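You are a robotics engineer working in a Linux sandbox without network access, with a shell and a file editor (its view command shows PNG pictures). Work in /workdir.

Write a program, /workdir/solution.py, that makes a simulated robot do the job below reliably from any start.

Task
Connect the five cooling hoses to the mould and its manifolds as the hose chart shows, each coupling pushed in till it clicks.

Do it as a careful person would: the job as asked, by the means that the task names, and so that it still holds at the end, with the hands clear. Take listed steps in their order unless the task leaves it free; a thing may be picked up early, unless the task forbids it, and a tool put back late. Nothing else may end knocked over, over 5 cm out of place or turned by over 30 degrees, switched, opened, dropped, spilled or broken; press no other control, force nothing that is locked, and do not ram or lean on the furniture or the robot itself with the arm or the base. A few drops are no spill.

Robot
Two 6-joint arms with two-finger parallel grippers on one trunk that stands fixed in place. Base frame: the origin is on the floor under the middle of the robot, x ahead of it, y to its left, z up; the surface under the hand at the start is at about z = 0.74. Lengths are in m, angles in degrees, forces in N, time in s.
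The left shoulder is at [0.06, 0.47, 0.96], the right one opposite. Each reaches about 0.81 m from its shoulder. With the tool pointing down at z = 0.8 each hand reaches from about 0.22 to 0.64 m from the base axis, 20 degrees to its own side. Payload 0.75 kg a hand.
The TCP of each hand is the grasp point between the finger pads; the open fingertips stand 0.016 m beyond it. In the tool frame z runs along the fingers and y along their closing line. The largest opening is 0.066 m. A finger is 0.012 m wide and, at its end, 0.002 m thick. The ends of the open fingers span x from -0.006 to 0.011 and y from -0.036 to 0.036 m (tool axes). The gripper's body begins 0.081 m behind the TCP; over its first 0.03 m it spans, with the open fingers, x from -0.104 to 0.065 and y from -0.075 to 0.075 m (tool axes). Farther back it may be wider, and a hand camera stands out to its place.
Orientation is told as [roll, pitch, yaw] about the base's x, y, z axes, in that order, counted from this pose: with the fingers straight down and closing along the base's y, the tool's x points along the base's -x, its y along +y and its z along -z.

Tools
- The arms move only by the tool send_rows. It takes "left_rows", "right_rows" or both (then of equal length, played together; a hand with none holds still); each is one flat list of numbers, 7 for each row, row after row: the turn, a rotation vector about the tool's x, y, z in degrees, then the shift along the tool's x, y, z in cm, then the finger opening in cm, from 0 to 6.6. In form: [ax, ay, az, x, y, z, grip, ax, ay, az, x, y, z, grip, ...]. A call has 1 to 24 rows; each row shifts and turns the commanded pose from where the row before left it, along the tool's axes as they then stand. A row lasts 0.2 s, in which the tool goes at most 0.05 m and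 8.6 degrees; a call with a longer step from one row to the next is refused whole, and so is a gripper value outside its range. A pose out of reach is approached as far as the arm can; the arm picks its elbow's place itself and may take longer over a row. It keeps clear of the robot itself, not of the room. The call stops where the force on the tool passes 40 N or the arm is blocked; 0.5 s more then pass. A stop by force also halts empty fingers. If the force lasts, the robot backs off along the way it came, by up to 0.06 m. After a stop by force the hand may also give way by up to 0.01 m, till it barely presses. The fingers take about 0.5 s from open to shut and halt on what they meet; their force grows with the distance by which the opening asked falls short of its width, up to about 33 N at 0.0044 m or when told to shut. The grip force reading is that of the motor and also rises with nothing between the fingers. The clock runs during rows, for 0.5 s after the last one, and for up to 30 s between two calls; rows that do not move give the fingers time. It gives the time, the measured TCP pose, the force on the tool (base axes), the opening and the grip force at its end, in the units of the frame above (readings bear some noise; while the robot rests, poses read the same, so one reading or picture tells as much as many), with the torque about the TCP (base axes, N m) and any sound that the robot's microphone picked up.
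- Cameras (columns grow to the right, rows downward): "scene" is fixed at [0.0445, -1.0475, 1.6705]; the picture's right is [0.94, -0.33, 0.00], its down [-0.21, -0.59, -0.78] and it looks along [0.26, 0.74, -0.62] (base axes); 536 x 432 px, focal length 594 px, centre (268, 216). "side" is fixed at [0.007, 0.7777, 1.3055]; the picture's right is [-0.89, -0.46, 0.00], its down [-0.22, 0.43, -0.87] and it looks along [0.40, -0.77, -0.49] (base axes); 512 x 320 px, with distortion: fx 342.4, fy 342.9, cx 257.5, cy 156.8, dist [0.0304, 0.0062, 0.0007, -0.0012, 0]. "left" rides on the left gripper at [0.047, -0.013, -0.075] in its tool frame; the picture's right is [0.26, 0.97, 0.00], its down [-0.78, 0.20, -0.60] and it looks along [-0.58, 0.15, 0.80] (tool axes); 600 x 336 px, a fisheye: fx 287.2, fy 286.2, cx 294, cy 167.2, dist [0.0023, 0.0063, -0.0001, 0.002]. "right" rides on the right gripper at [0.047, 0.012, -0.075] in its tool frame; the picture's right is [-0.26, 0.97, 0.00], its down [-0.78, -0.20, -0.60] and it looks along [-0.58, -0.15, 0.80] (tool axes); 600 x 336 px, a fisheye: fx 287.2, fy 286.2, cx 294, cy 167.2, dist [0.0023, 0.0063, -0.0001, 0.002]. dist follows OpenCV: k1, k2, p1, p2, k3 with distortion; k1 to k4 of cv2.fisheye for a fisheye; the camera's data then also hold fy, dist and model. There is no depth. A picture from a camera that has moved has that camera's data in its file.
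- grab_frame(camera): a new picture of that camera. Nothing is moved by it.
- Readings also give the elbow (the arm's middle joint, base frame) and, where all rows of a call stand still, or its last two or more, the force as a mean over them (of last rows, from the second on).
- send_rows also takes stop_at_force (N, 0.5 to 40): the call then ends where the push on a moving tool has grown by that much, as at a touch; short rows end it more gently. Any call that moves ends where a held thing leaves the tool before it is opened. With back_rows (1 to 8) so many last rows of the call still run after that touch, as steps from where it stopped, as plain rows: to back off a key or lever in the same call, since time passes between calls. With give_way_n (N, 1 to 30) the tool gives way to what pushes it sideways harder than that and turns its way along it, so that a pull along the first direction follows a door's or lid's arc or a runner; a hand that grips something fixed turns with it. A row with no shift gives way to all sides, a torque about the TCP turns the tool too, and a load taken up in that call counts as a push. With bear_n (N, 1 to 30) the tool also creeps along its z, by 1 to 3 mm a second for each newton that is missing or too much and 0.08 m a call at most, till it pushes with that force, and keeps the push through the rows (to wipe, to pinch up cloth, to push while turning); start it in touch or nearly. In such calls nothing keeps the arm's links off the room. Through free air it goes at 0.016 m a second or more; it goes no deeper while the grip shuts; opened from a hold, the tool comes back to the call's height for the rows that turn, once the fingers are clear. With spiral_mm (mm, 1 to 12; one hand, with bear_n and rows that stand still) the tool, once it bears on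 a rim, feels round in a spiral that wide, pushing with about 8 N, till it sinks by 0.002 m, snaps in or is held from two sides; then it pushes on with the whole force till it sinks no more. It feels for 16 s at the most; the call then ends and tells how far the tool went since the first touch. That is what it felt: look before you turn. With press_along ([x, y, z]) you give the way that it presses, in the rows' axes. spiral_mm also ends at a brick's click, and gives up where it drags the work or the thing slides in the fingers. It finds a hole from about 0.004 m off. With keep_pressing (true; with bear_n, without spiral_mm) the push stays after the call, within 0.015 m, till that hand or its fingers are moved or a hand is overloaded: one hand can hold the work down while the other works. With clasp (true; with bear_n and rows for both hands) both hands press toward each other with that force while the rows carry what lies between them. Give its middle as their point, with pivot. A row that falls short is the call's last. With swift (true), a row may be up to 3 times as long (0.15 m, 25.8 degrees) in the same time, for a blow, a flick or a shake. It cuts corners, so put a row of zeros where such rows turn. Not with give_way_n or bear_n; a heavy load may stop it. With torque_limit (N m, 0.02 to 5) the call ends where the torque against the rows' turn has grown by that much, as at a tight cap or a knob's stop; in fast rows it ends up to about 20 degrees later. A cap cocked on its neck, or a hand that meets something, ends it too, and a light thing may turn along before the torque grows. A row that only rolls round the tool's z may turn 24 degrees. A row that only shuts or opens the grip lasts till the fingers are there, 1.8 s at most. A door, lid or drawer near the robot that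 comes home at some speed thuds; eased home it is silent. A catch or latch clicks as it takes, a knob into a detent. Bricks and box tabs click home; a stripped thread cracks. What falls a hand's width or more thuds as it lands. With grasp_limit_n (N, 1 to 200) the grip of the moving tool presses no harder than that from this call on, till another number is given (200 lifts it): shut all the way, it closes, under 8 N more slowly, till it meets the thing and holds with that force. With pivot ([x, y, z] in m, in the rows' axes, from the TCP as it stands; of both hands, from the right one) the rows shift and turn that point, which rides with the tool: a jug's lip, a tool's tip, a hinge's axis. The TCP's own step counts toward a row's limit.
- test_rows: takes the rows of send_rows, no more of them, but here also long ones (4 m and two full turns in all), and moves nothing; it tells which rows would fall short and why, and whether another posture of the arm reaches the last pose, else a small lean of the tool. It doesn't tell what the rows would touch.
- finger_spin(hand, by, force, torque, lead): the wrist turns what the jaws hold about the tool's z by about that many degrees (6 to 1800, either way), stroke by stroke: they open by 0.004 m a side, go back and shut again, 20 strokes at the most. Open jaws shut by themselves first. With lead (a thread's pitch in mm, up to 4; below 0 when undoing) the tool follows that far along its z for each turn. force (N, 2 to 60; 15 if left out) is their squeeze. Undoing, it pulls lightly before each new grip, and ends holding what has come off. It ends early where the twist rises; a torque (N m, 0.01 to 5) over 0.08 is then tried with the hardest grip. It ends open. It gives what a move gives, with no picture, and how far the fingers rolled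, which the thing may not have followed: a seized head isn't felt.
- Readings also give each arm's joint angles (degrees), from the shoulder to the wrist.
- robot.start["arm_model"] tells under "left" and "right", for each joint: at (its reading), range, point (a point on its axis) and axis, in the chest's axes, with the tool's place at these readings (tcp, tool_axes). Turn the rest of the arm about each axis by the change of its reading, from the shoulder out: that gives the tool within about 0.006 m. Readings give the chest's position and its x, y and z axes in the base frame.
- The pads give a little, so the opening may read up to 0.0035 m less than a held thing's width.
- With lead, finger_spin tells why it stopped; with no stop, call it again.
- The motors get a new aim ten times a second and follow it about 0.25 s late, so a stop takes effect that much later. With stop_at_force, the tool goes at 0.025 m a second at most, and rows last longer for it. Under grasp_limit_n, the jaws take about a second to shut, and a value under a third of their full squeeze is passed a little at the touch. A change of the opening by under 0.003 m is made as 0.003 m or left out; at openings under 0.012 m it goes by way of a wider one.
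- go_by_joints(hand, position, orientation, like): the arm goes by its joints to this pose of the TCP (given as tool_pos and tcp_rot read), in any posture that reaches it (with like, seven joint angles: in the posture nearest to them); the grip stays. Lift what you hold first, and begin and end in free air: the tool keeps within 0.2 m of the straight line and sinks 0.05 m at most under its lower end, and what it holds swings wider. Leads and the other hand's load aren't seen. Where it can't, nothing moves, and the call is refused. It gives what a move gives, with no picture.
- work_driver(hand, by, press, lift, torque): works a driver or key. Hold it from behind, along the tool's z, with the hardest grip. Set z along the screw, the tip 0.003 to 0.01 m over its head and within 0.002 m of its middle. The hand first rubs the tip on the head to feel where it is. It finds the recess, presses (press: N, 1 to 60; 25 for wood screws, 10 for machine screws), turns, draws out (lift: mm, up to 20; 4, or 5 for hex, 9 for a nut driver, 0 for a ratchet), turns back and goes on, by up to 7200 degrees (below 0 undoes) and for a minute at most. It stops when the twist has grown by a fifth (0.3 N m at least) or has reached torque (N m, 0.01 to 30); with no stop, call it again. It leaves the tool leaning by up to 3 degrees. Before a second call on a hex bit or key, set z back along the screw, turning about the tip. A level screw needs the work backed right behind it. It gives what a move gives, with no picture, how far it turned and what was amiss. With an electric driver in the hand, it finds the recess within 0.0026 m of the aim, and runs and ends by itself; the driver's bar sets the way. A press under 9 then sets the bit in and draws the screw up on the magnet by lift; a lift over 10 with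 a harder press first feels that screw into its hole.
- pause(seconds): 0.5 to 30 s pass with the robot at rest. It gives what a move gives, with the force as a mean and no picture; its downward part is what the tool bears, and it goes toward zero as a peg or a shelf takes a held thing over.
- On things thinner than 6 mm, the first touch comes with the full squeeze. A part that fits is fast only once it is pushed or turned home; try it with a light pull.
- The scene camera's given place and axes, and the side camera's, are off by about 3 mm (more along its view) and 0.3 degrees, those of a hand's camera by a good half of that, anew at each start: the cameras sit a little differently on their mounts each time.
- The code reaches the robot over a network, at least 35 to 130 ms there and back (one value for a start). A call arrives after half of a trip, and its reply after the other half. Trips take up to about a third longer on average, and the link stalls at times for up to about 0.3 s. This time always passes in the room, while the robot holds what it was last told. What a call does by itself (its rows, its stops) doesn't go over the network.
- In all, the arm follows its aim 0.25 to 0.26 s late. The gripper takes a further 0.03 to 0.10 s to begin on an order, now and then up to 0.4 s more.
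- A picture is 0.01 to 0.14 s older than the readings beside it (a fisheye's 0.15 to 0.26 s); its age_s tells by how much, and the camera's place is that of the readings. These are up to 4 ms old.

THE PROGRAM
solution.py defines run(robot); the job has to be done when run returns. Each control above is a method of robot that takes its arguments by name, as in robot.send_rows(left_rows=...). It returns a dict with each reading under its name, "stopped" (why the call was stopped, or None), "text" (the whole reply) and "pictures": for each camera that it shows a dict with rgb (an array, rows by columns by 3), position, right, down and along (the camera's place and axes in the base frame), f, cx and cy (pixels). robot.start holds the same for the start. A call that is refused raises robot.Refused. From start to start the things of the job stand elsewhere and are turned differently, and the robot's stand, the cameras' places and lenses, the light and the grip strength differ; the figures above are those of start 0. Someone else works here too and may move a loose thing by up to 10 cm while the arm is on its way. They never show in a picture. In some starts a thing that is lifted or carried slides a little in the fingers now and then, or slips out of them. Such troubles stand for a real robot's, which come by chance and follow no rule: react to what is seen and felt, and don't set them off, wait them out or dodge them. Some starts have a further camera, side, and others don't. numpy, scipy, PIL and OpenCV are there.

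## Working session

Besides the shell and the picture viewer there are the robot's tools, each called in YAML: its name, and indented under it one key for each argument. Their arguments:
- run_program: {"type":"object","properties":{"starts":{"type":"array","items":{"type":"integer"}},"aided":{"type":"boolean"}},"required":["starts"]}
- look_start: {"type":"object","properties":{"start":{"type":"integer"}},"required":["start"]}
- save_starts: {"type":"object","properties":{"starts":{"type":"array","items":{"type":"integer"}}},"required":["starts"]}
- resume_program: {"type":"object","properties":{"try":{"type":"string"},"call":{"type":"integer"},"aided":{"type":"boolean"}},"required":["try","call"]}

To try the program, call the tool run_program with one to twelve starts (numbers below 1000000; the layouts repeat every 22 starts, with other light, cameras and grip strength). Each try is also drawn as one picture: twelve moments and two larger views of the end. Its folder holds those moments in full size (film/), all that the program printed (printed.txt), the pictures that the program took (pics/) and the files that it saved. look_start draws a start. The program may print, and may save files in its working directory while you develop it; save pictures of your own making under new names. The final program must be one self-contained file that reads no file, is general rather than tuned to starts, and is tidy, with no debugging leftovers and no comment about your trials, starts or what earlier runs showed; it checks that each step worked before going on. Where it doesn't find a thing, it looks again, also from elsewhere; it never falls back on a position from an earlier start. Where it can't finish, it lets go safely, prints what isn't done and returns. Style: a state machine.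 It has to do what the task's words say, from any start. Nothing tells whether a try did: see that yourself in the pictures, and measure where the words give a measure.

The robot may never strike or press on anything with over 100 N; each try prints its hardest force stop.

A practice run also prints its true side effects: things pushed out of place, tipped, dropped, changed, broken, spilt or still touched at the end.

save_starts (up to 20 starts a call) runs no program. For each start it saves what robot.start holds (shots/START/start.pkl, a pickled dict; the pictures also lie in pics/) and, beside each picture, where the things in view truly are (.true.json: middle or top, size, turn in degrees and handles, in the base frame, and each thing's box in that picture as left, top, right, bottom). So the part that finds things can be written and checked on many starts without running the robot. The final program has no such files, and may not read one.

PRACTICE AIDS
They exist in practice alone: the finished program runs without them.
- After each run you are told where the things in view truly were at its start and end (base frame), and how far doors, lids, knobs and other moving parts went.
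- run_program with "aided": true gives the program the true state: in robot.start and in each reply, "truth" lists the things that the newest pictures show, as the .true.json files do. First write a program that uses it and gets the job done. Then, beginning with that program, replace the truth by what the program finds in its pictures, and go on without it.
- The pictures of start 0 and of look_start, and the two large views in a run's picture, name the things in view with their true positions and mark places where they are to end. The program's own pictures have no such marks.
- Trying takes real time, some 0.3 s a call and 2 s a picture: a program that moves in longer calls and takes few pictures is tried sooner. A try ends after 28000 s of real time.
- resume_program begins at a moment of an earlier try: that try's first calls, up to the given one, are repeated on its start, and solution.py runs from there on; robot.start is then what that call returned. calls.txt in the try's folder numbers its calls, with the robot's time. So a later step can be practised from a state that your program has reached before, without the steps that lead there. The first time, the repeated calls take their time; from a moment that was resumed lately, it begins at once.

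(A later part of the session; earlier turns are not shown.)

```bash
cd /workdir && cat src/i_job.py
```

```text
# ---------------------------------------------------------------- the job

HELD = np.diag([0.002, 0.0003, 0.002, 0.04, 0.015, 0.04]) ** 2
TRAVEL_HEIGHT, CARRY_HEIGHT, AIM_ABOVE = 0.14, 0.082, 0.0005
STATIONS = np.arange(-0.525, 0.56, 0.105)


class Presser:
    """Pushes a held coupling into its port with a given force, and keeps it straight meanwhile.

    The arm is soft across its length and must not be led too far, so a hard push also leans away from the shoulder.
    """

    LONGEST_LEAD = 0.070

    def __init__(self, hand, held, mouth, roll):
        self.hand, self.held, self.mouth, self.roll = hand, held, mouth, roll
        self.play = np.clip(300 * (self.straight(mouth + 0.01 * X) - self.straight(mouth)), -1, 1) * hand.PLAY
        self.trim, self.lift = np.zeros(6), 0.0

    def straight(self, tip):
        q = self.hand.calibration.joints_for(presenting(self.held, tip, self.roll), self.hand.q)
        return self.hand.q if q is None else q

    def press(self, force):
        hand = self.hand
        tip = hand.pose(self.held.at(NOSE_TIP))
        q = self.straight(tip)
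        self.trim = np.clip(self.trim + 0.4 * (q - hand.q), -0.02, 0.02)
        self.lift = np.clip(self.lift - 1500 * (tip[2] - self.mouth[2] - AIM_ABOVE), -6, 6)
        away = -Y if hand.side == "left" else Y
        for aside in np.arange(0, 0.8, 0.025):
            push = force * (X + aside * away - 0.12 * Z) + self.lift * (force > 0) * Z
            aim = q + self.trim + np.sign(force) * self.play + hand.lead_for(push, self.mouth)
            if np.linalg.norm(hand.chain.pose(aim + hand.SAG).p - hand.chain.pose(hand.q).p) < self.LONGEST_LEAD:
                break
        stopped = hand.command([aim])
        note("  press %.0f/%.1f" % (force, force * aside), (hand.pose(self.held.at(NOSE_TIP)) - self.mouth) * 1e3, hand.force, hand.heard, stopped or "")  #DBG
        return stopped


class Job:
    """The state machine: each state is a method that gives the next one."""

    def __init__(self, robot):
        self.robot = robot
        self.hands = [Hand(robot, side) for side in SIDES]
        self.planner = Planner(self.hands)
        self.clicked, self.hoses, self.setbacks = set(), [], []
        self.hand = self.held = self.target = self.port = None

    def run(self, state=None):
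        state = state or self.find_the_mould
        while state:
            note("--", state.__name__)  #DBG
            try:
                state = state()
            except (Trouble, self.robot.Refused) as trouble:
                print("Setback:", trouble)
                state = self.recover

    # Moving about

    def beside(self, hand):
        return self.hands[hand is self.hands[0]]

    def station(self, hand, y):
        return Pose(tool_axes(0, 6, 0), [max(-0.3, hand.calibration.base(0.225 * X)[0]), y, 0.2])

    def travel(self, hand, target, **options):
        """Goes to the target over everything on the table, after the other hand has made room."""
        self.make_room(hand, target.p[1])
        corners = [pose.shifted(max(0.0, TRAVEL_HEIGHT - pose.p[2]) * Z) for pose in (hand.pose, target)]
        self.move(hand, *corners, target, pace=0.045, **options)

    def make_room(self, hand, y):
        other = self.beside(hand)
        outward = 1 if other.side == "left" else -1
        if (other.pose.p[1] - y) * outward < 0.34:
            self.move(other, self.station(other, y + 0.4 * outward), pace=0.045)

    def move(self, hand, *targets, **options):
        stopped = hand.go(*targets, **options)
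        if stopped:
            raise Trouble("the %s hand was stopped: %s" % (hand.side, stopped))

    # States

    def find_the_mould(self):
        for hand in self.hands:
            view = View(self.robot.start["pictures"][hand.side], hand.side, hand.opening)
            mount = camera_mount([view], hand.reported.inverse() @ view.reported)
            hand.calibration = Calibration(hand.chain, find_mould(view)[0], mount, 0.015)
            hand.calibration.moved_to(hand.q)
            located = hand.calibration.locate(view, hand.q)
            hand.white = mat_colour(view)
            note(hand.side, located, view.agree)  #DBG
        for hand in self.hands:
            outward = 1 if hand.side == "left" else -1
            for y, yaw in ((0.2, 15), (0.42, 40)):
                self.travel(hand, Pose(tool_axes(0, -5, -yaw * outward), [-0.18, y * outward, 0.15]))
                view = hand.look()
                note(hand.side, view.located, view.agree)  #DBG
        return self.survey

    def look_over(self, low, high):
        """Views of the table from the stations between these two places."""
        middle = self.hands[0].calibration.base(np.array([0.3, 0, 1]))[1]
        stations, views = STATIONS[(STATIONS > low) & (STATIONS < high)], []
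        for hand in sorted(self.hands, key=lambda hand: abs(hand.pose.p[1] - middle)):
            own = [y for y in stations if (y > middle) == (hand.side == "left")]
            nearer_end = own and abs(own[-1] - hand.pose.p[1]) < abs(own[0] - hand.pose.p[1])
            for y in own[::-1] if nearer_end else own:
                self.travel(hand, self.station(hand, y), grip=WIDE_OPEN)
                views.append(hand.look())
        return views

    def survey(self):
        open_ports = [port for port in PORT_Y if port not in self.clicked]
        if not open_ports:
            return self.finish
        places = [y for hose in self.hoses if not all(end.port in self.clicked or end is self.target and self.port in self.clicked for end in hose.ends) for y in hose.path[:, 1]]
        places += [PORT_Y[port] for port in open_ports]
        views = self.look_over(*((min(places) - 0.1, max(places) + 0.1) if len(self.hoses) == 5 else (-1, 1)))
        plugged = [coupling_in(port, PORT_COLOUR[port]) for port in sorted(self.clicked)]
        loose = loose_couplings(views, plugged)
        note("loose", " ".join("%s(%.0f,%.0f,%.0f|%.0f|%.2f)" % (c.colour[:3], *c.middle * 1e3, math.degrees(math.atan2(c.axis[1], c.axis[0])), c.score) for c in loose))  #DBG
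        self.hoses = []
        for colour, pairs in CHART.items():
            ends = ([c for c in plugged if c.colour == colour] + [c for c in loose if c.colour == colour])[:2 * len(pairs)]
            if len(ends) == 2 * len(pairs):
                hoses, margin = trace_hoses(views, ends)
                note("  ", colour, "%.1f" % margin, ["%.1f" % hose.score for hose in hoses])  #DBG
                self.hoses += hoses
        snapshot(self, views, loose + plugged)  #DBG
        for end in loose:
            if end.middle[2] < 0.0125:
                end.middle[2], end.axis = LYING_HEIGHT, unit(end.axis * (1, 1, 0))
        return self.choose

    def choose(self):
        def setbacks(end, hand):
            return sum(0.5 + 0.5 * (side == hand.side) for place, side in self.setbacks if np.linalg.norm(place - end.middle) < 0.02)

        moves = self.planner.moves(self.hoses, self.clicked, setbacks)
        if not moves:
            return self.finish
        _, self.hose, self.target, self.port, self.hand, self.grip = moves[0]
        note("move", self.hand.side, self.target.colour, self.target.middle * 1e3, self.port, vars(self.grip))  #DBG
        return self.pick

    def pick(self):
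        hand, grip, coupling = self.hand, self.grip, self.target
        self.make_room(hand, PORT_Y[self.port])
        self.travel(hand, grip.pose(coupling).shifted(0.06 * Z), grip=grip.opening)
        for height in (0.024, None):
            view = hand.look()
            lying = coupling.middle[2] < 0.0125
            seen = coupling.fitted([view], np.diag([0.003, 0.003, 0.0008 if lying else 0.002, 0.08, 0.08, 0.03 if lying else 0.06]) ** 2, (9, 6, 4, 3, 2))
            score = likeness(view, seen.middle[None], seen.axis[None])[0][COLOURS.index(seen.colour), 0]
            note("  seen", (seen.middle - coupling.middle) * 1e3, seen.agree, "%.2f %.2f" % (seen.share, score), view.agree)  #DBG
            if score < 0.55 or seen.agree < 12:
                raise Trouble("the coupling is no longer where it lay")
            coupling = seen
            if lying:
                coupling.middle[2], coupling.axis = LYING_HEIGHT, unit(coupling.axis * (1, 1, 0))
            if height:
                self.move(hand, grip.pose(coupling).shifted(height * Z), pace=0.02)
        goal = grip.pose(coupling)
        for height in (0.012, 0.004, 0.0):
            hand.creep(hand.pose(PINCH), goal(PINCH) + height * Z, -Z)
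            note("  down", (hand.pose(PINCH) - goal(PINCH)) * 1e3, hand.force)  #DBG
        hand.set_grip(0)
        note("  shut", hand.opening, (hand.pose(PINCH) - goal(PINCH)) * 1e3)  #DBG
        if not 0.0115 < hand.opening < 0.0175:
            raise Trouble("the fingers did not close on one coupling")
        held = coupling.moved(hand.pose.inverse())
        self.held = self.taken = Coupling(held.colour, held.middle * (1, 0, 1), held.axis * (1, 0, 1))
        self.tries = 0
        note("  taken", self.held.middle * 1e3, self.held.axis)  #DBG
        return self.carry

    def measure_held(self):
        hand = self.hand
        view = hand.look()
        seen = self.taken.fitted([view_of_the_grip(view, hand.calibration.mount)], HELD)
        note("  held", seen.middle * 1e3, seen.axis, seen.agree, "%.2f" % seen.share, "mould", view.agree)  #DBG
        self.held = seen

    def carry(self):
        hand, mouth = self.hand, port_mouth(self.port)
        self.roll = self.planner.roll_at(hand, self.port, self.grip.lean)
        start = hand.pose
        nose = self.held.moved(start).at(NOSE_TIP)
        lifted = start.shifted((CARRY_HEIGHT - nose[2]) * Z + min(0.0, -0.03 - nose[0]) * X * (abs(nose[1]) < 0.32))
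        clear = lifted.shifted(min(0.0, -0.04 - self.held.moved(lifted).at(NOSE_TIP)[0]) * X)
        above = presenting(self.held, np.array([mouth[0] - 0.04, mouth[1], CARRY_HEIGHT]), self.roll)
        self.move(hand, lifted, clear, above, presenting(self.held, mouth - 0.038 * X, self.roll), pace=0.025)
        return self.aim

    def tip_offset(self):
        return self.hand.pose(self.held.at(NOSE_TIP)) - port_mouth(self.port)

    def aim(self):
        hand, mouth = self.hand, port_mouth(self.port) + AIM_ABOVE * Z
        self.measure_held()
        self.move(hand, presenting(self.held, mouth - 0.022 * X, self.roll), pace=0.01)
        note("  tip", self.tip_offset() * 1e3, hand.pose.R @ self.held.axis)  #DBG
        for _ in range(4):
            for gap in (0.015, 0.01, 0.006, 0.003):
                hand.creep(hand.pose(self.held.at(NOSE_TIP)), mouth - gap * X, X)
                if gap == 0.015:
                    self.measure_held()
                if gap == 0.006:
                    hand.look()
                note("  tip", self.tip_offset() * 1e3)  #DBG
            if np.linalg.norm(self.tip_offset()[1:] - (0, AIM_ABOVE)) < 0.0015:
                break
            self.move(hand, presenting(self.held, mouth - 0.034 * X, self.roll), presenting(self.held, mouth - 0.022 * X, self.roll), pace=0.012)
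        else:
            raise Trouble("the coupling cannot be brought before its port")
        for gap in (0.001, -0.001):
            hand.creep(hand.pose(self.held.at(NOSE_TIP)), mouth - gap * X, X)
            note("  tip", self.tip_offset() * 1e3)  #DBG
        return self.push

    def push(self):
        hand = self.hand
        presser = Presser(hand, self.held, port_mouth(self.port), self.roll)
        for force in (3, 7, 11, 15, 19, 22, 25, 27, 29, 31, 34):
            stopped = presser.press(force)
            clicked = "snap" in hand.heard or "click" in hand.heard
            tip = self.tip_offset()
            if clicked or stopped or np.linalg.norm(tip[1:]) > 0.004 or force >= 19 and tip[0] < 0.006:
                break
        if not stopped:
            presser.press(force / 2)
        presser.press(0)
        if not clicked:
            self.move(hand, hand.pose.shifted(-0.03 * X), pace=0.01)
            self.tries += 1
            if self.tries == 3:
                raise Trouble("the coupling did not click")
            self.taken = self.held
            self.move(hand, presenting(self.held, port_mouth(self.port) - 0.038 * X, self.roll), pace=0.02)
            return self.aim
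        presser.press(-6)
        presser.press(0)
        self.clicked.add(self.port)
        return self.release

    def release(self):
        hand = self.hand
        hand.set_grip(0.028)
        self.held = None
        self.move(hand, hand.pose.shifted(0.04 * Z - 0.01 * X), pace=0.02)
        return self.survey

    def recover(self):
        hand = self.hand
        self.setbacks.append((self.target.middle, hand.side))
        if self.held:
            now = self.held.moved(hand.pose)
            back = hand.pose.shifted((-0.11 - now.middle[0]) * X)
            hand.go(back, back.shifted((0.014 - now.middle[2]) * Z), pace=0.02)
        hand.set_grip(0.028)
        self.held = None
        hand.go(hand.pose.shifted(0.05 * Z))
        return self.survey if len(self.setbacks) < 6 else self.finish

    def finish(self):
        missing = [port for port in PORT_Y if port not in self.clicked]
        print("Not connected: " + ", ".join(missing) if missing else "All five hoses are connected.")


def run(robot):
    Job(robot).run()
```

```bash
cd /workdir && cat src/g_hand.py src/h_plan.py
```

```text
# ---------------------------------------------------------------- moving a hand

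JOINT_RANGE = np.radians([(-170, -90, 24, -150, 12, -170), (170, 67, 160, 150, 122, 170)])
WIDE_OPEN = 0.066


class Trouble(Exception):
    """A step did not work out; the job goes on from a safe state."""


def between(a, b, share):
    return a.plus(share * b.minus(a))


def within_range(q):
    return q is not None and bool(np.all((JOINT_RANGE[0] < q) & (q < JOINT_RANGE[1])))


class Hand:
    """One arm with its gripper and camera. All poses are true poses in the mould's frame.

    A joint starts to turn only when its command leads it by its friction's play, so every move is sent with that lead.
    """

    PLAY = np.radians([0.13, 0.77, 0.40, 0.13, 0.21, 0.15])
    SAG = np.radians([0.0, -0.38, 0.15, 0.0, 0.0, 0.0])
    STIFFNESS = np.array([62.0, 300.0, 277.0, 70.0, 200.0, 50.0])

    def __init__(self, robot, side):
        self.robot, self.side = robot, side
        self.chain = Chain(robot.start, side)
        self.read(robot.start)
        self.play = -self.SAG
        self.grip = WIDE_OPEN
        self.calibration = None
        self.white = None

    def read(self, reply):
        side = self.side
        self.reported = Pose(tool_axes(*reply[side + "_tcp_rot"]), reply[side + "_tool_pos"])
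        angles = np.radians(np.array(reply[side + "_joint angles"])[JOINTS])
        solved = self.chain.solve(self.reported, angles)
        self.q = angles if solved is None or np.abs(solved - angles).max() > 0.02 else solved
        self.opening, self.heard = reply[side + "_opening"], str(reply.get("heard") or "")
        self.text = reply.get("text", "")  #DBG
        self.force = np.array(reply.get(side + "_mean force", reply[side + "_ft_force"]))

    @property
    def pose(self):
        return self.calibration.tool(self.q)

    def look(self):
        """Takes a picture, and corrects the hand's pose by it."""
        view = View(self.robot.grab_frame(camera=self.side)["pictures"][self.side], self.side, self.opening, self.white)
        self.calibration.moved_to(self.q)
        view.located = self.calibration.locate(view, self.q)
        return view

    def ease_of(self, pose):
        """How far, in degrees, the joints stay from their limits at this pose; below zero it is out of reach."""
        place = self.calibration.base.inverse() @ pose
        toward = place.p - self.chain.points[0]
        swing = -math.atan2(toward[1], toward[0])
        turn = swing + math.atan2(-place.R[1, 0], -place.R[0, 0])
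        q = self.calibration.joints_for(pose, np.array([swing, 0.5, 1.3, 0, 1.2, turn]))
        return -1.0 if q is None else math.degrees(min((q - JOINT_RANGE[0]).min(), (JOINT_RANGE[1] - q).min()))

    def joints_along(self, poses, q):
        """The joint angles for a chain of poses, or None if one is out of reach."""
        path = []
        for pose in poses:
            q = self.calibration.joints_for(pose, q)
            if not within_range(q):
                return None
            path.append(q)
        return path

    def steps_through(self, targets, pace):
        """One pose for each row on the way through the targets, gentle at both ends."""
        corners = [self.pose, *targets]
        gaps = [b.minus(a) for a, b in zip(corners, corners[1:])]
        marks = np.cumsum([0] + [max(np.linalg.norm(gap[:3]) / pace, np.linalg.norm(gap[3:]) / (3.4 * pace), 1e-6) for gap in gaps])
        speeds = [0.5, 0.25, 0.1]
        while sum(speeds) < marks[-1]:
            speeds.insert(min(1, len(speeds) - 3), 1.0 if len(speeds) > 3 else 0.5)
        poses = []
        for mark in np.cumsum(speeds) / sum(speeds) * marks[-1]:
            k = min(np.searchsorted(marks, mark), len(gaps)) - 1
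            poses.append(between(corners[k], corners[k + 1], (mark - marks[k]) / (marks[k + 1] - marks[k])))
        return poses

    def go(self, *targets, grip=None, pace=0.032, **options):
        """Moves in straight lines through the targets. Gives the reason for an early stop, or None."""
        path = self.joints_along(self.steps_through(targets, pace), self.q)
        if path is None:
            raise Trouble("a pose is out of the %s arm's reach" % self.side)
        return self.follow(path, grip, **options)

    def follow(self, path, grip=None, touching=False, **options):
        self.grip = self.grip if grip is None else grip
        q, play, aims = self.q, self.play, []
        for goal in path:
            q, play = goal, np.clip(play + 12 * (goal - q), -self.PLAY, self.PLAY)
            aims.append(goal + play)
        stopped = self.command(aims, **options)
        if not touching:
            self.play = np.clip(self.play, -self.PLAY, self.PLAY)
        return stopped

    def creep(self, point, goal, way):
        """Takes a point that rides with the hand on to the goal along the way, steering it only gently."""
        gap = goal - point
        forward = max(gap @ way, 0.001)
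        aside = 0.6 * (gap - (gap @ way) * way)
        shift = forward * way + aside * min(1.0, 0.6 * forward / (np.linalg.norm(aside) + 1e-9))
        count = max(2, math.ceil(forward / 0.005))
        before, play = self.q, self.play
        aim = self.chain.solve(self.chain.pose(before + self.SAG + play) @ Pose(np.eye(3), self.pose.R.T @ shift), before)
        stopped = self.send([np.r_[0, 0, 0, 100 * self.pose.R.T @ shift / count]] * count)
        self.play = np.zeros(6) if stopped or aim is None else aim - self.SAG - self.q
        return stopped

    def lead_for(self, force, point):
        """How far the joints' commands must lead them for the hand to push with this force at this point."""
        _, axes, points = self.chain.links(self.q)
        to_base = self.chain.pose(self.q) @ self.pose.inverse()
        return (np.cross(to_base(point) - points, to_base.R @ force) * axes).sum(1) / self.STIFFNESS

    def command(self, aims, **options):
        """Sends the rows that take the joints' commands through the aims."""
        aim, rows, reached = self.chain.pose(self.q + self.SAG + self.play), [], []
        for goal in aims:
            last, aim = aim, self.chain.pose(goal + self.SAG)
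            gap = aim.minus(last)
            count = int(max(np.linalg.norm(gap[:3]) / 0.048, np.linalg.norm(gap[3:]) / 0.145)) + 1
            for k in range(count):
                axes = between(last, aim, k / count).R.T
                rows.append(np.r_[np.degrees(axes @ gap[3:]), 100 * axes @ gap[:3]] / count)
                reached.append(goal)
        for k in range(0, len(rows), 23):
            stopped = self.send(rows[k:k + 23] + [np.zeros(6)] * (k + 23 >= len(rows)), **options)
            self.play = np.zeros(6) if stopped else reached[min(k + 22, len(rows) - 1)] - self.q
            if stopped:
                return stopped
        return None

    def send(self, rows, **options):
        flat = [float(number) for row in rows for number in (*row, 100 * self.grip)]
        reply = self.robot.send_rows(**{self.side + "_rows": flat}, **options)
        self.read(reply)
        return reply["stopped"]

    def set_grip(self, grip, **options):
        self.grip = grip
        return self.send([np.zeros(6)] * 3, **options)
# ---------------------------------------------------------------- choosing the next move

CHART = {"blue": (("A", "1"), ("B", "3")), "black": (("2", "5"),), "red": (("4", "C"), ("6", "D"))}
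PORT_COLOUR = {port: colour for colour, pairs in CHART.items() for pair in pairs for port in pair}
PARTNER = {a: b for pairs in CHART.values() for pair in pairs for a, b in (pair, pair[::-1])}
PINCH = np.array([0.0035, 0, 0.0115])


def frame_along(axis):
    across = unit(np.cross(Z, axis))
    return np.array([axis, across, np.cross(axis, across)]).T


class Grip:
    """A way to take a coupling: how far the tool leans back and aside (degrees), where it pinches, how wide it opens."""

    def __init__(self, lean=25, roll=0, place=-0.006, opening=0.034):
        self.lean, self.roll, self.place, self.opening = lean, roll, place, opening

    def pose(self, coupling):
        R = frame_along(coupling.axis) @ rotation(math.radians(self.roll) * X) @ tool_axes(0, -self.lean, 0)
        return Pose(R, coupling.at(self.place) - 0.001 * Z - R @ PINCH)

    def held(self, colour):
        coupling = Coupling(colour, np.zeros(3), X)
        return coupling.moved(self.pose(coupling).inverse())


def presenting(held, tip, roll):
    """The tool's pose that points the held coupling into the mould, with its tip at this place."""
    across = unit(Y - (Y @ held.axis) * held.axis)
    R = rotation(math.radians(roll) * X) @ np.array([held.axis, across, np.cross(held.axis, across)])
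    return Pose(R, tip - R @ held.at(NOSE_TIP))


def finely(path, count=3):
    marks = np.linspace(0, len(path) - 1, count * (len(path) - 1) + 1)
    return np.stack([np.interp(marks, np.arange(len(path)), column) for column in path.T], 1)


def beads(points, radius):
    return np.c_[points, np.full(len(points), radius)]


def coupling_beads(coupling):
    return np.concatenate([beads(coupling.at(np.arange(-0.012, 0.01, 0.004)), SLEEVE_RADIUS),
                           beads(coupling.at(np.array([-0.024, -0.02, -0.016, 0.014, 0.018, 0.022])), FERRULE_RADIUS)])


def hindrance(grip, coupling, others):
    """How much other things, given as beads, are in the way of the grip; 1 or more may well spoil it."""
    others = others[np.linalg.norm(others[:, :2] - coupling.middle[:2], axis=1) < 0.09]
    if not len(others):
        return 0.0
    x, y, z = grip.pose(coupling).inverse()(others[:, :3]).T
    radius, behind = others[:, 3], np.maximum(FINGER_END - z, 0)
    beyond = np.maximum(z - FINGER_END, 0)
    off = np.maximum(np.maximum(FINGER_FRONT + 0.47 * -behind - x, x - FINGER_BACK - FINGER_BACK_EDGE[0] * behind), 0)
    past_tip = np.maximum(np.abs(y) - grip.opening / 2 - FINGER_THICKNESS, 0)
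    past_side = np.maximum(past_tip - 0.35 * behind, 0)
    caught = np.clip((radius + 0.003 - np.sqrt(off ** 2 + past_tip ** 2 + beyond ** 2)) / 0.005, 0, 1.5)
    pushed = np.clip((radius + 0.001 - np.sqrt(off ** 2 + past_side ** 2 + beyond ** 2)) / 0.012, 0, 2)
    return float(caught.max() + (pushed * np.where(radius > HOSE_RADIUS, 1.0, 0.3)).max())


def meets_mould(pose, opening):
    """Whether the fingers or the gripper's body would touch the mould or a manifold."""
    points = [(x, side * (opening / 2 + FINGER_THICKNESS + 0.42 * behind), FINGER_END - behind) for side in (1, -1)
              for behind in (0, 0.03, 0.06, 0.09) for x in (FINGER_FRONT - 0.36 * behind, FINGER_BACK + 0.21 * behind)]
    points += [(x, y, -0.081) for x in (-0.104, 0.065) for y in (-0.075, 0, 0.075)]
    x, y, z = pose(np.array(points)).T
    return bool(np.any((np.abs(y) < MANIFOLD_Y + MANIFOLD_HALF_WIDTH + 0.004) & (z < MOULD_TOP + 0.005) & (x > -0.003)))


def hose_between(a, b):
    """Roughly the curve of a hose whose ends are these couplings."""
    share = np.linspace(0, 1, 37)[:, None]
    for handle in np.arange(0.03, 0.3, 0.01):
        points = a.at(TAIL), a.at(TAIL - handle), b.at(TAIL - handle), b.at(TAIL)
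        path = sum(weight * share ** k * (1 - share) ** (3 - k) * points[k] for k, weight in enumerate((1, 3, 3, 1)))
        if np.linalg.norm(np.diff(path, axis=0), axis=1).sum() > HOSE_LENGTH:
            break
    return finely(path)


def covering(path, coupling):
    """How much a hose along this path would be in the way of the coupling, from 0 to 1."""
    nearest = np.linalg.norm(path[:, None, :2] - coupling.at(np.array([-0.02, -0.006, 0.008]))[:, :2], axis=-1).min()
    return float(np.clip((0.036 - nearest) / 0.022, 0, 1))


class Planner:
    """Chooses which loose coupling goes to which port next, by which hand and with which grip."""

    def __init__(self, hands):
        self.hands, self.rolls = hands, {}

    def roll_at(self, hand, port, lean):
        """The least roll with which the hand reaches the port well, or None."""
        key = hand.side, port, lean
        if key not in self.rolls:
            held, sign = Grip(lean).held("blue"), -1 if hand.side == "left" else 1
            eases = [(hand.ease_of(presenting(held, port_mouth(port) + 0.02 * X, sign * roll)), sign * roll) for roll in (0, 8, 16, 24, 30)]
            good = [roll for ease, roll in eases if ease > 22]
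            self.rolls[key] = good[0] if good else max(eases)[1] if max(eases)[0] > 10 else None
        return self.rolls[key]

    def strain(self, hand, port):
        """A cost for pushing far to the side of the shoulder, where the arm is soft."""
        lever = abs(hand.calibration.base.inverse()(port_mouth(port))[1] - hand.chain.points[0][1])
        return np.inf if lever > 0.53 else max(0.0, lever - 0.38) * 6

    def grips(self, hand, coupling, others, leans=(25, 17, 31)):
        """For each lean that the hand can reach, the best grip and its cost."""
        found, sign = [], -1 if hand.side == "left" else 1
        for lean in leans:
            for roll in (0, 8 * sign):
                plain = Grip(lean, roll).pose(coupling)
                ease = min(hand.ease_of(plain), hand.ease_of(plain.shifted(0.07 * Z)))
                if ease > 6:
                    options = [Grip(lean, roll, place, opening) for place in (-0.006, -0.010, -0.002) for opening in (0.034, 0.028, 0.0235)]
                    found += [(hindrance(grip, coupling, others) + 20 * (0.034 - grip.opening) + 15 * abs(grip.place + 0.006) +
                               0.02 * abs(lean - 25) + 0.02 * abs(roll) + 0.02 * max(0, 15 - ease), grip)
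                              for grip in options if not meets_mould(grip.pose(coupling), grip.opening)]
                    break
        return sorted(found, key=lambda entry: entry[0])

    def moves(self, hoses, clicked, setbacks):
        """Every possible next move, cheapest first: its cost with that of the best way on, hose, end, port, hand and grip."""
        loose = [(hose, end) for hose in hoses for end in hose.ends if end.port is None]
        direct = {}
        for k, (hose, end) in enumerate(loose):
            others = np.concatenate([coupling_beads(c) for h in hoses for c in h.ends if c is not end] +
                                    [beads(finely(h.path if h is not hose else h.path_from(end)[4:]), HOSE_RADIUS) for h in hoses])
            ports = [port for port, colour in PORT_COLOUR.items() if colour == end.colour and port not in clicked]
            for hand in self.hands:
                usable = [port for port in ports if self.strain(hand, port) < np.inf]
                for cost, grip in self.grips(hand, end, others) if usable else ():
                    for port in usable:
                        total = 1.5 * cost + self.strain(hand, port) + setbacks(end, hand)
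                        if self.roll_at(hand, port, grip.lean) is not None and total < direct.get((k, port), (np.inf,))[0]:
                            direct[k, port] = total, hand, grip
        covers = {}

        def step_cost(placed, k, port):
            hose, end = loose[k]
            mate = hose.mate_of(end)
            other = mate.port or next((p for j, p in placed if loose[j][1] is mate), None)
            taken = {*clicked, *(p for _, p in placed)}
            if port in taken or PORT_COLOUR[port] != end.colour or (PARTNER[port] != other if other else PARTNER[port] in taken):
                return None
            if (k, port, other) not in covers:
                path = hose_between(coupling_in(port, end.colour), coupling_in(other, end.colour) if other else mate)
                covers[k, port, other] = [covering(path[:60] if c is mate else path, c) * (c is not end) for _, c in loose]
            done = {j for j, _ in placed}
            cost = 1.2 * sum(cover for j, cover in enumerate(covers[k, port, other]) if j not in done)
            cost += 6 * np.linalg.norm(port_mouth(port) - end.middle) ** 2
            if not other:
                left = PORT_Y[port] > PORT_Y[PARTNER[port]]
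                cost += 1.5 * (left != (hose.turning(end) > 0))
                cost += 1.2 * np.clip(((mate.at(TAIL)[1] - PORT_Y[port]) * (1 if left else -1) + 0.07) / 0.07, 0, 1)
                cost += 6 * max(0.0, np.linalg.norm(coupling_in(port, end.colour).at(TAIL) - mate.at(TAIL)) - 0.3)
                cost += 0.2 * sum(PORT_COLOUR[p] == end.colour and PARTNER[p] not in taken for p in taken)
            if placed:
                return cost + (0.3 * min(direct[k, port][0], 1.5) if (k, port) in direct else 2.0)
            return cost + direct[k, port][0] if (k, port) in direct else None

        plans = [(0.0, ())]
        for _ in loose:
            longer = {}
            for total, placed in plans:
                for k, port in itertools.product(set(range(len(loose))) - {j for j, _ in placed}, PORT_Y):
                    cost = step_cost(placed, k, port)
                    if cost is not None:
                        plan = placed + ((k, port),)
                        key = plan[0], frozenset(plan)
                        longer[key] = min(longer.get(key, (np.inf,)), (total + cost, plan))
            plans = sorted(longer.values())[:600]
        firsts = {}
        for total, plan in plans:
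            firsts.setdefault(plan[0], total)
        if plans: note("plan %.2f" % plans[0][0], " ".join("%s(%.0f,%.0f)>%s" % (loose[k][1].colour[:3], *loose[k][1].middle[:2] * 1e3, p) for k, p in plans[0][1]))  #DBG
        return [(total, *loose[k], port, *direct[k, port][1:]) for (k, port), total in firsts.items()]
```

```bash
cd /workdir && cat src/a_geometry.py src/b_camera.py src/c_mould.py
```

```text
import copy
import itertools
import math

import cv2
import numpy as np
from scipy import ndimage
from scipy.spatial.transform import Rotation

# ---------------------------------------------------------------- geometry

X, Y, Z = np.eye(3)
SIDES = ("left", "right")


def unit(v):
    v = np.asarray(v, float)
    return v / (np.linalg.norm(v, axis=-1, keepdims=True) + 1e-12)


def rotation(vector):
    return cv2.Rodrigues(np.asarray(vector, float))[0]


def rotation_vector(matrix):
    return cv2.Rodrigues(np.ascontiguousarray(matrix))[0].ravel() if np.trace(matrix) < 2.999 else \
        np.array([matrix[2, 1] - matrix[1, 2], matrix[0, 2] - matrix[2, 0], matrix[1, 0] - matrix[0, 1]]) / 2


def orthonormal(matrix):
    u, _, v = np.linalg.svd(matrix)
    return u @ v


class Pose:
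    """A rigid transform: rotation R and position p."""

    def __init__(self, R, p):
        self.R, self.p = R, np.asarray(p, float)

    def __matmul__(self, other):
        return Pose(self.R @ other.R, self.R @ other.p + self.p)

    def __call__(self, points):
        return np.asarray(points) @ self.R.T + self.p

    def inverse(self):
        return Pose(self.R.T, -self.R.T @ self.p)

    def plus(self, twist):
        """Shifted by twist[:3] and turned about its own origin by twist[3:], both in the outer axes."""
        return Pose(rotation(twist[3:]) @ self.R, self.p + twist[:3])

    def minus(self, other):
        return np.r_[self.p - other.p, rotation_vector(self.R @ other.R.T)]

    def shifted(self, shift):
        return Pose(self.R, self.p + shift)


def tool_axes(roll, pitch, yaw):
    """The tool's axes for the robot's roll, pitch and yaw in degrees."""
    roll, pitch, yaw = np.radians([roll, pitch, yaw])
    return rotation(yaw * Z) @ rotation(pitch * Y) @ rotation(roll * X) @ np.diag([-1.0, 1.0, -1.0])
# ---------------------------------------------------------------- pictures

LIGHT, YELLOW, BLUE, RED = range(4)
MAT_LEVEL = 150.0

# Outlines of the two fingers in the left hand's picture (pixels) at three openings; the right hand's are mirrored.
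OUTLINE_OPENINGS = (0.0156, 0.040, 0.066)
FINGER_OUTLINES = np.array([
    [[(-9, 345), (12, 300), (57, 222), (57, 188), (74, 138), (104, 119), (155, 129), (277, 97), (274, 118), (236, 240), (207, 345)],
     [(-60, 345), (-50, 280), (-15, 200), (-2, 145), (16, 116), (45, 107), (100, 119), (243, 91), (239, 112), (187, 250), (159, 345)],
     [(-99, 345), (-99, 260), (-70, 190), (-55, 135), (-35, 105), (-5, 96), (50, 108), (207, 83), (206, 107), (124, 290), (98, 345)]],
    [[(322, 110), (390, 157), (446, 196), (492, 204), (516, 219), (526, 250), (512, 288), (542, 345), (318, 345), (319, 240), (313, 133)],
     [(353, 118), (430, 170), (488, 206), (531, 214), (549, 229), (556, 255), (546, 288), (578, 345), (365, 345), (358, 240), (344, 140)],
     [(384, 127), (470, 179), (522, 213), (556, 221), (573, 234), (580, 255), (568, 284), (596, 345), (407, 345), (390, 240), (374, 148)]]])


def disc(radius):
    return cv2.getStructuringElement(cv2.MORPH_ELLIPSE, (2 * radius + 1, 2 * radius + 1))


class View:
    """One picture of a hand's fisheye camera, with the camera's pose in the mould's frame."""

    def __init__(self, picture, side, opening, white=None):
        self.rgb, self.side, self.opening = picture["rgb"], side, opening
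        self.focal = np.array([picture["f"], picture.get("fy", picture["f"])])
        self.centre = np.array([picture["cx"], picture["cy"]])
        self.dist = np.asarray(picture.get("dist", np.zeros(4)), float)
        self.reported = Pose(orthonormal(np.array([picture["right"], picture["down"], picture["along"]]).T),
                             picture["position"])
        self.pose = self.reported
        self.smooth = cv2.GaussianBlur(self.rgb.astype(np.float32), (0, 0), 0.7)
        if white is not None:
            self.smooth *= (MAT_LEVEL / white).astype(np.float32)
        r, g, b = np.moveaxis(self.smooth, -1, 0)
        self.channels = np.stack([0.3 * r + 0.5 * g + 0.2 * b, (r + g) / 2 - b, b - r, r - g])
        self.hidden = self.finger_mask()
        _, yellow, blue, red = self.channels / (self.channels[LIGHT] + 15)
        self.shades = {"brass": np.clip((yellow - 1.5 * np.maximum(red - 0.4, 0) - 0.15) / 0.3, 0, 1),
                       "blue": np.clip((blue - 0.25) / 0.4, 0, 1), "red": np.clip((red - 0.55) / 0.4, 0, 1)}

    def finger_mask(self):
        """The pixels that the fingers cover, and the dark corners outside the lens's circle."""
        mask = np.ones(self.rgb.shape[:2], np.uint8)
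        cv2.circle(mask, tuple(int(c) for c in self.centre), int(1.09 * self.focal[0]), 0, -1)
        for finger in FINGER_OUTLINES:
            outline = np.array([np.interp(self.opening, OUTLINE_OPENINGS, c) for c in finger.reshape(3, -1).T]).reshape(-1, 2)
            if self.side == "right":
                outline[:, 0] = 2 * self.centre[0] - outline[:, 0]
            cv2.fillPoly(mask, [np.round(outline).astype(np.int32)], 1)
        core, rim = cv2.erode(mask, disc(12)) > 0, cv2.dilate(mask, disc(12)) > 0
        brightest = self.smooth.max(-1)
        dark = brightest < 1.35 * np.percentile(brightest[core], 80) + 6
        dark = cv2.morphologyEx((core | rim & dark).astype(np.uint8), cv2.MORPH_OPEN, disc(1))
        labels = cv2.connectedComponents(dark)[1]
        return cv2.dilate(np.isin(labels, np.unique(labels[core & (dark > 0)])).astype(np.uint8), disc(2)) > 0

    def spread(self, angle):
        k, a2 = self.dist, angle * angle
        return 1 + a2 * (k[0] + a2 * (k[1] + a2 * (k[2] + a2 * k[3])))

    def image_of(self, local):
        """Pixels of points given in the camera's own axes."""
        radius = np.hypot(local[..., 0], local[..., 1]) + 1e-12
        angle = np.arctan2(radius, local[..., 2])
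        return local[..., :2] * (angle * self.spread(np.minimum(angle, 1.4)) / radius)[..., None] * self.focal + self.centre

    def project(self, points):
        return self.image_of((np.asarray(points) - self.pose.p) @ self.pose.R)

    def rays(self, pixels):
        flat = (np.asarray(pixels, float) - self.centre) / self.focal
        radius = np.linalg.norm(flat, axis=-1) + 1e-12
        angle = radius
        for _ in range(5):
            angle = radius / self.spread(angle)
        local = np.concatenate([flat * (np.sin(angle) / radius)[..., None], np.cos(angle)[..., None]], -1)
        return local @ self.pose.R.T

    def shows(self, pixels, margin=3):
        """Which pixels lie in the picture and are not covered by the fingers."""
        height, width = self.hidden.shape
        u, v = np.moveaxis(np.round(pixels).astype(int), -1, 0)
        inside = (u >= margin) & (u < width - margin) & (v >= margin) & (v < height - margin)
        return inside & ~self.hidden[np.clip(v, 0, height - 1), np.clip(u, 0, width - 1)]

    def on_level(self, pixels, height):
        """Where the pixels' rays meet a level plane."""
        rays = self.rays(pixels)
        return self.pose.p + rays * ((height - self.pose.p[2]) / np.minimum(rays[..., 2], -1e-3))[..., None]

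    def sample(self, layer, pixels):
        return ndimage.map_coordinates(layer, [pixels[..., 1], pixels[..., 0]], order=1, mode="nearest")

    def normals(self, points, tangents, outward):
        """Pixels of edge points, and the edges' unit normals in the picture, pointing outward."""
        pixels = self.project(points)
        along = self.project(points + 1e-4 * tangents) - pixels
        normals = unit(np.stack([-along[..., 1], along[..., 0]], -1))
        away = self.project(points + 1e-4 * outward) - pixels
        return pixels, normals * np.where((normals * away).sum(-1) < 0, -1, 1)[..., None]

    def slopes(self, points, normals):
        """How far each point's image moves along its normal as the point moves."""
        pixels = self.project(points)
        return np.stack([((self.project(points + 1e-5 * step) - pixels) * normals).sum(1) / 1e-5 for step in np.eye(3)], 1)

    def edges(self, pixels, normals, channel, sign, reach, least=4.0):
        """Looks along each normal for a step of the given sign. Gives which were found, and their pixels."""
        steps = np.arange(-reach - 1.5, reach + 1.51, 0.5)
        line = pixels[:, None] + steps[None, :, None] * normals[:, None]
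        layer = np.broadcast_to(channel[:, None], line.shape[:2])
        profile = ndimage.map_coordinates(self.channels, [layer, line[..., 1], line[..., 0]], order=1, mode="nearest")
        slope = (profile[:, 2:] - profile[:, :-2]) * sign[:, None]
        steps = steps[1:-1]
        best = np.argmax(slope[:, 1:-1] * np.exp(-0.5 * (steps[1:-1] / reach) ** 2), 1) + 1
        rows = np.arange(len(pixels))
        before, peak, after = slope[rows, best - 1], slope[rows, best], slope[rows, best + 1]
        offset = steps[best] + 0.25 * (before - after) / np.minimum(before - 2 * peak + after, -1e-6)
        found = (peak > least) & (peak >= before) & (peak >= after)
        spots = pixels + np.where(found, offset, 0)[:, None] * normals
        return found & self.shows(spots), spots


# The finger's inner face in the tool frame: its end, and how its front and back edges run toward the wrist.
FINGER_END, FINGER_BACK, FINGER_FRONT, FINGER_THICKNESS = 0.016, 0.0083, -0.0012, 0.003
FINGER_FRONT_EDGE, FINGER_BACK_EDGE = np.array([-0.351, 0.094, -1.0]), np.array([0.205, 0.418, -1.0])


def camera_mount(views, reported):
    """The camera's pose in the tool frame, corrected by where the open fingertips show in the views."""
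    rows = []
    for mirror in (np.ones(3), np.array([1, -1, 1])):
        back, front = (np.array([x, views[0].opening / 2 - 0.0002, FINGER_END]) for x in (FINGER_BACK, FINGER_FRONT))
        for start, run, outward in ((back, front - back, -Y), (front, 0.03 * FINGER_FRONT_EDGE, -Y),
                                    (back + FINGER_THICKNESS * Y, 0.02 * FINGER_BACK_EDGE, X)):
            rows += [np.r_[start + share * run, unit(run), outward] * np.tile(mirror, 3) for share in np.linspace(0.2, 0.8, 9)]
    points, tangents, outward = np.split(np.array(rows), 3, axis=1)
    shift = np.zeros(3)
    for reach in (14, 10, 6, 4, 3, 2):
        information, pull = np.eye(3) / 0.002 ** 2, shift / 0.002 ** 2
        for view in map(copy.copy, views):
            view.pose, view.hidden = reported.shifted(shift), np.zeros_like(view.hidden)
            pixels, normals = view.normals(points, tangents, outward)
            found, spots = view.edges(pixels, normals, np.full(len(points), LIGHT), np.ones(len(points)), reach, least=6)
            slope, miss = -view.slopes(points, normals), ((pixels - spots) * normals).sum(1)
            weight = found / (1 + (miss / (0.5 * reach)) ** 2) ** 2 / (0.3 * reach) ** 2
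            information, pull = information + slope.T @ (slope * weight[:, None]), pull + slope.T @ (weight * miss)
        shift = shift - np.linalg.solve(information, pull)
    return reported.shifted(shift)


def view_of_the_grip(view, mount):
    """The view in the tool frame, with only the finger next to the camera hiding anything."""
    view = copy.copy(view)
    view.pose = mount
    mirror = np.array([1, np.sign(mount.p[1]), 1])
    back, front = (np.array([x, 0.0078, FINGER_END]) for x in (FINGER_BACK, FINGER_FRONT))
    outline = [back + 0.04 * FINGER_BACK_EDGE, back + FINGER_THICKNESS * Y, back,
               *(front + run * FINGER_FRONT_EDGE for run in np.arange(0, 0.061, 0.01)), front + 0.06 * FINGER_FRONT_EDGE + 0.03 * Y]
    mask = cv2.fillPoly(np.zeros(view.hidden.shape, np.uint8), [np.round(view.project(np.array(outline) * mirror)).astype(np.int32)], 1)
    view.hidden = cv2.dilate(mask, disc(2)) > 0
    return view
# ---------------------------------------------------------------- the mould
# The mould's frame: the origin lies on the table under the middle of its front face; x leads into it, y to the left.

PORT_HEIGHT, PORT_FACE = 0.050, -0.0102
PORT_Y = {"A": 0.262, "B": 0.215, **{str(n): 0.045 * (3.5 - n) for n in range(1, 7)}, "C": -0.215, "D": -0.262}
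MANIFOLD_Y, MANIFOLD_HALF_WIDTH, MANIFOLD_DEPTH = 0.2385, 0.047, 0.045
MOULD_HALF_WIDTH, MOULD_TOP = 0.141, 0.092


def port_mouth(port):
    return np.array([PORT_FACE, PORT_Y[port], PORT_HEIGHT])


def behind_mould(eye, point):
    """Whether the line of sight to the point meets the mould, a manifold or the ports."""
    line = eye + np.linspace(0, 1, 80)[:, None] * (point - eye)
    wide, high = np.abs(line[:, 1]) < MANIFOLD_Y + MANIFOLD_HALF_WIDTH, line[:, 2]
    return bool(np.any(wide & (high < MOULD_TOP) & (line[:, 0] > np.where(np.abs(high - PORT_HEIGHT) < 0.011, PORT_FACE, 0))))


def mat_colour(view):
    """The colour that the grey mat before the mould has in this camera."""
    x, y = np.meshgrid(np.arange(-0.16, -0.03, 0.005), np.arange(-0.4, 0.4, 0.005))
    pixels = view.project(np.stack([x, y, 0 * x], -1).reshape(-1, 3))
    u, v = np.round(pixels[view.shows(pixels)]).astype(int).T
    colours = view.rgb[v, u].astype(float)
    return np.median(colours[colours.min(1) > np.percentile(colours.min(1), 40)], 0)


class MouldEdges:
    """Points on the sharp edges of the mould and its manifolds, each with the colour step that crosses it."""

    def __init__(self):
        self.rows = []
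        for port, y in PORT_Y.items():
            self.add_port(y)
            self.add_label((0, y, 0.0756), 0.0111 * Y, 0.0102 * Z, -X)
            self.add_label((0.0175, y, MOULD_TOP), 0.0133 * Y, 0.0135 * X, Z)
        for y, colour in ((MANIFOLD_Y, BLUE), (-MANIFOLD_Y, RED)):
            self.add_label((0, y, 0.0214), 0.0222 * Y, 0.0093 * Z, -X)
            for side in (Y, -Y):
                foot = y * Y + MANIFOLD_HALF_WIDTH * side + 0.01 * Z
                self.add_line(foot, foot + 0.08 * Z, side, -side, colour, -1, 6)
                foot = foot + MANIFOLD_DEPTH * X
                self.add_line(foot, foot + 0.08 * Z, X, side, colour, -1, 6)
        self.add_line((0, -0.165, 0), (0, 0.165, 0), -Z, -X, LIGHT, 1, 24)
        table = np.array(self.rows)
        self.points, self.tangents, self.outward, self.facing = (table[:, k:k + 3] for k in range(0, 12, 3))
        self.channel, self.sign, self.slant = table[:, 12].astype(int), table[:, 13], table[:, 14]

    def add_line(self, a, b, outward, facing, channel, sign, count, slant=0.02):
        a, b = np.asarray(a, float), np.asarray(b, float)
        for share in 0.1 + 0.8 * (np.arange(count) + 0.5) / count:
            self.rows.append(np.r_[a + share * (b - a), unit(b - a), outward, facing, channel, sign, slant])

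    def add_label(self, middle, u, v, facing):
        for a, b in ((u, v), (-u, v), (v, u), (-v, u)):
            self.add_line(middle + a - b, middle + a + b, unit(a), facing, LIGHT, -1, 3, slant=0.2)

    def add_port(self, y):
        def radial(degrees):
            return np.array([0, math.cos(math.radians(degrees)), math.sin(math.radians(degrees))])

        back = np.array([0, y, PORT_HEIGHT])
        front = back + PORT_FACE * X
        for angle in range(0, 360, 30):
            self.rows.append(np.r_[front + 0.00537 * radial(angle), radial(angle + 90), radial(angle), -X, YELLOW, 1, 0.2])
        for angle in range(0, 360, 60):
            a, b, flat = 0.01066 * radial(angle - 30), 0.01066 * radial(angle + 30), radial(angle)
            self.add_line(front + a, front + b, flat, -flat, YELLOW, -1, 2)
            self.add_line(back + a, back + b, flat, flat, YELLOW, -1, 2)

    def facing_the_camera(self, view):
        sight = unit(view.pose.p - self.points)
        return ((sight * self.facing).sum(1) > self.slant) & (sight[:, 0] < -0.1) & (sight @ view.pose.R[:, 2] < -0.3)

    def gradient_match(self, view, blur):
        """A function that scores camera poses (arrays of R and p) by how well the picture's edges agree."""
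        fields = []
        for channel in view.channels:
            soft = cv2.GaussianBlur(channel, (0, 0), blur)
            fields.append(np.stack([cv2.Sobel(soft, -1, 1, 0), cv2.Sobel(soft, -1, 0, 1)], -1) * blur / 16)
        fields = np.array(fields) * (cv2.dilate(view.hidden.astype(np.uint8), disc(int(blur))) == 0)[..., None]
        fields /= np.linalg.norm(fields, axis=-1, keepdims=True) + 4
        use = self.facing_the_camera(view)
        points, channel = self.points[use], self.channel[use]
        normals = view.normals(points, self.tangents[use], self.outward[use])[1] * self.sign[use, None]
        height, width = view.hidden.shape

        def score(R, p):
            u, v = np.moveaxis(np.round(view.image_of((points - p[:, None]) @ R)).astype(int), -1, 0)
            inside = (u >= 0) & (u < width) & (v >= 0) & (v < height)
            return ((fields[channel, v * inside, u * inside] * normals).sum(-1) * inside).sum(1)
        return score

    def search(self, view, spread, blur, count):
        """The best-scoring of many camera poses drawn round the view's own from the covariance `spread`."""
        score, start = self.gradient_match(view, blur), view.pose
        draw = np.random.default_rng(0)
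        root = np.linalg.cholesky(spread + 1e-12 * np.eye(6))
        kept = np.zeros((1, 6))
        for scale in (1.0, 0.35, 0.12):
            twists = kept[draw.integers(len(kept), size=count)] + scale * draw.normal(size=(count, 6)) @ root.T
            twists = np.concatenate([kept, twists])
            turned = Rotation.from_rotvec(twists[:, 3:]).as_matrix() @ start.R
            scores = np.concatenate([score(turned[k:k + 500], start.p + twists[k:k + 500, :3]) for k in range(0, len(twists), 500)])
            kept = twists[np.argsort(-scores)[:12]]
        return start.plus(kept[0])

    def fit(self, view, expected, spread, reaches):
        """Draws the view's pose onto the edges. Gives the edges' information about it, how many agree, and their share."""
        prior = np.linalg.inv(spread)
        for reach in reaches:
            pixels, normals = view.normals(self.points, self.tangents, self.outward)
            use = np.flatnonzero(self.facing_the_camera(view) & view.shows(pixels))
            if len(use) < 12:
                return np.zeros((6, 6)), 0, 0.0
            found, spots = view.edges(pixels[use], normals[use], self.channel[use], self.sign[use], reach)
            points, spots, normals = self.points[use][found], spots[found], normals[use][found]
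            for _ in range(3):
                def misses(twist):
                    pose = view.pose.plus(twist)
                    return ((view.image_of((points - pose.p) @ pose.R) - spots) * normals).sum(1)
                miss = misses(np.zeros(6))
                slope = np.stack([(misses(1e-5 * step) - miss) / 1e-5 for step in np.eye(6)], 1)
                weight = 1 / (1 + (miss / (0.22 * reach)) ** 2) ** 2 / (0.4 * reach) ** 2
                information = slope.T @ (slope * weight[:, None])
                pull = slope.T @ (weight * miss) + prior @ view.pose.minus(expected)
                view.pose = view.pose.plus(-np.linalg.solve(information + prior, pull))
        agree = int((np.abs(miss) < 0.8).sum())
        return information, agree, agree / len(use)


MOULD = MouldEdges()


def find_mould(view):
    """The mould's frame in the base frame, roughly, from the brass and the colours in one picture; and a score."""
    brass = view.shades["brass"]
    maps = np.array([cv2.GaussianBlur(cv2.dilate(brass, disc(3)), (0, 0), 2.5) - cv2.GaussianBlur(brass, (0, 0), 12),
                     *(cv2.GaussianBlur(view.shades[colour], (0, 0), 4) for colour in ("blue", "red"))]) * ~view.hidden
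    marks = [(*port_mouth(port) + 0.004 * X, 0, 1.0) for port in PORT_Y]
    for y, layer in ((MANIFOLD_Y, 1), (-MANIFOLD_Y, 2)):
        marks += [(0, y + dy, z, layer, 0.25) for dy in (-0.038, 0, 0.038) for z in (0.038, 0.075)]
        marks += [(0, y + dy, z, layer, -0.25) for dy in (-0.075, 0.075) for z in (0.02, 0.05)]
    marks = np.array(marks)
    x, y = (g.ravel() for g in np.meshgrid(np.arange(0.40, 0.70, 0.005), np.arange(-0.25, 0.25, 0.005)))
    origins = np.stack([x, y, np.full_like(x, TABLE_HEIGHT)], 1)
    best = (-np.inf, None)
    for yaw in np.radians(np.arange(-24, 25, 2)):
        R = rotation(yaw * Z)
        u, v = np.moveaxis(view.project(origins[:, None] + marks[:, :3] @ R.T), -1, 0)
        scores = ndimage.map_coordinates(maps, [np.broadcast_to(marks[:, 3], u.shape), v, u], order=0) @ marks[:, 4]
        if scores.max() > best[0]:
            best = (scores.max(), Pose(R, origins[scores.argmax()]))
    return best[1], best[0]
```

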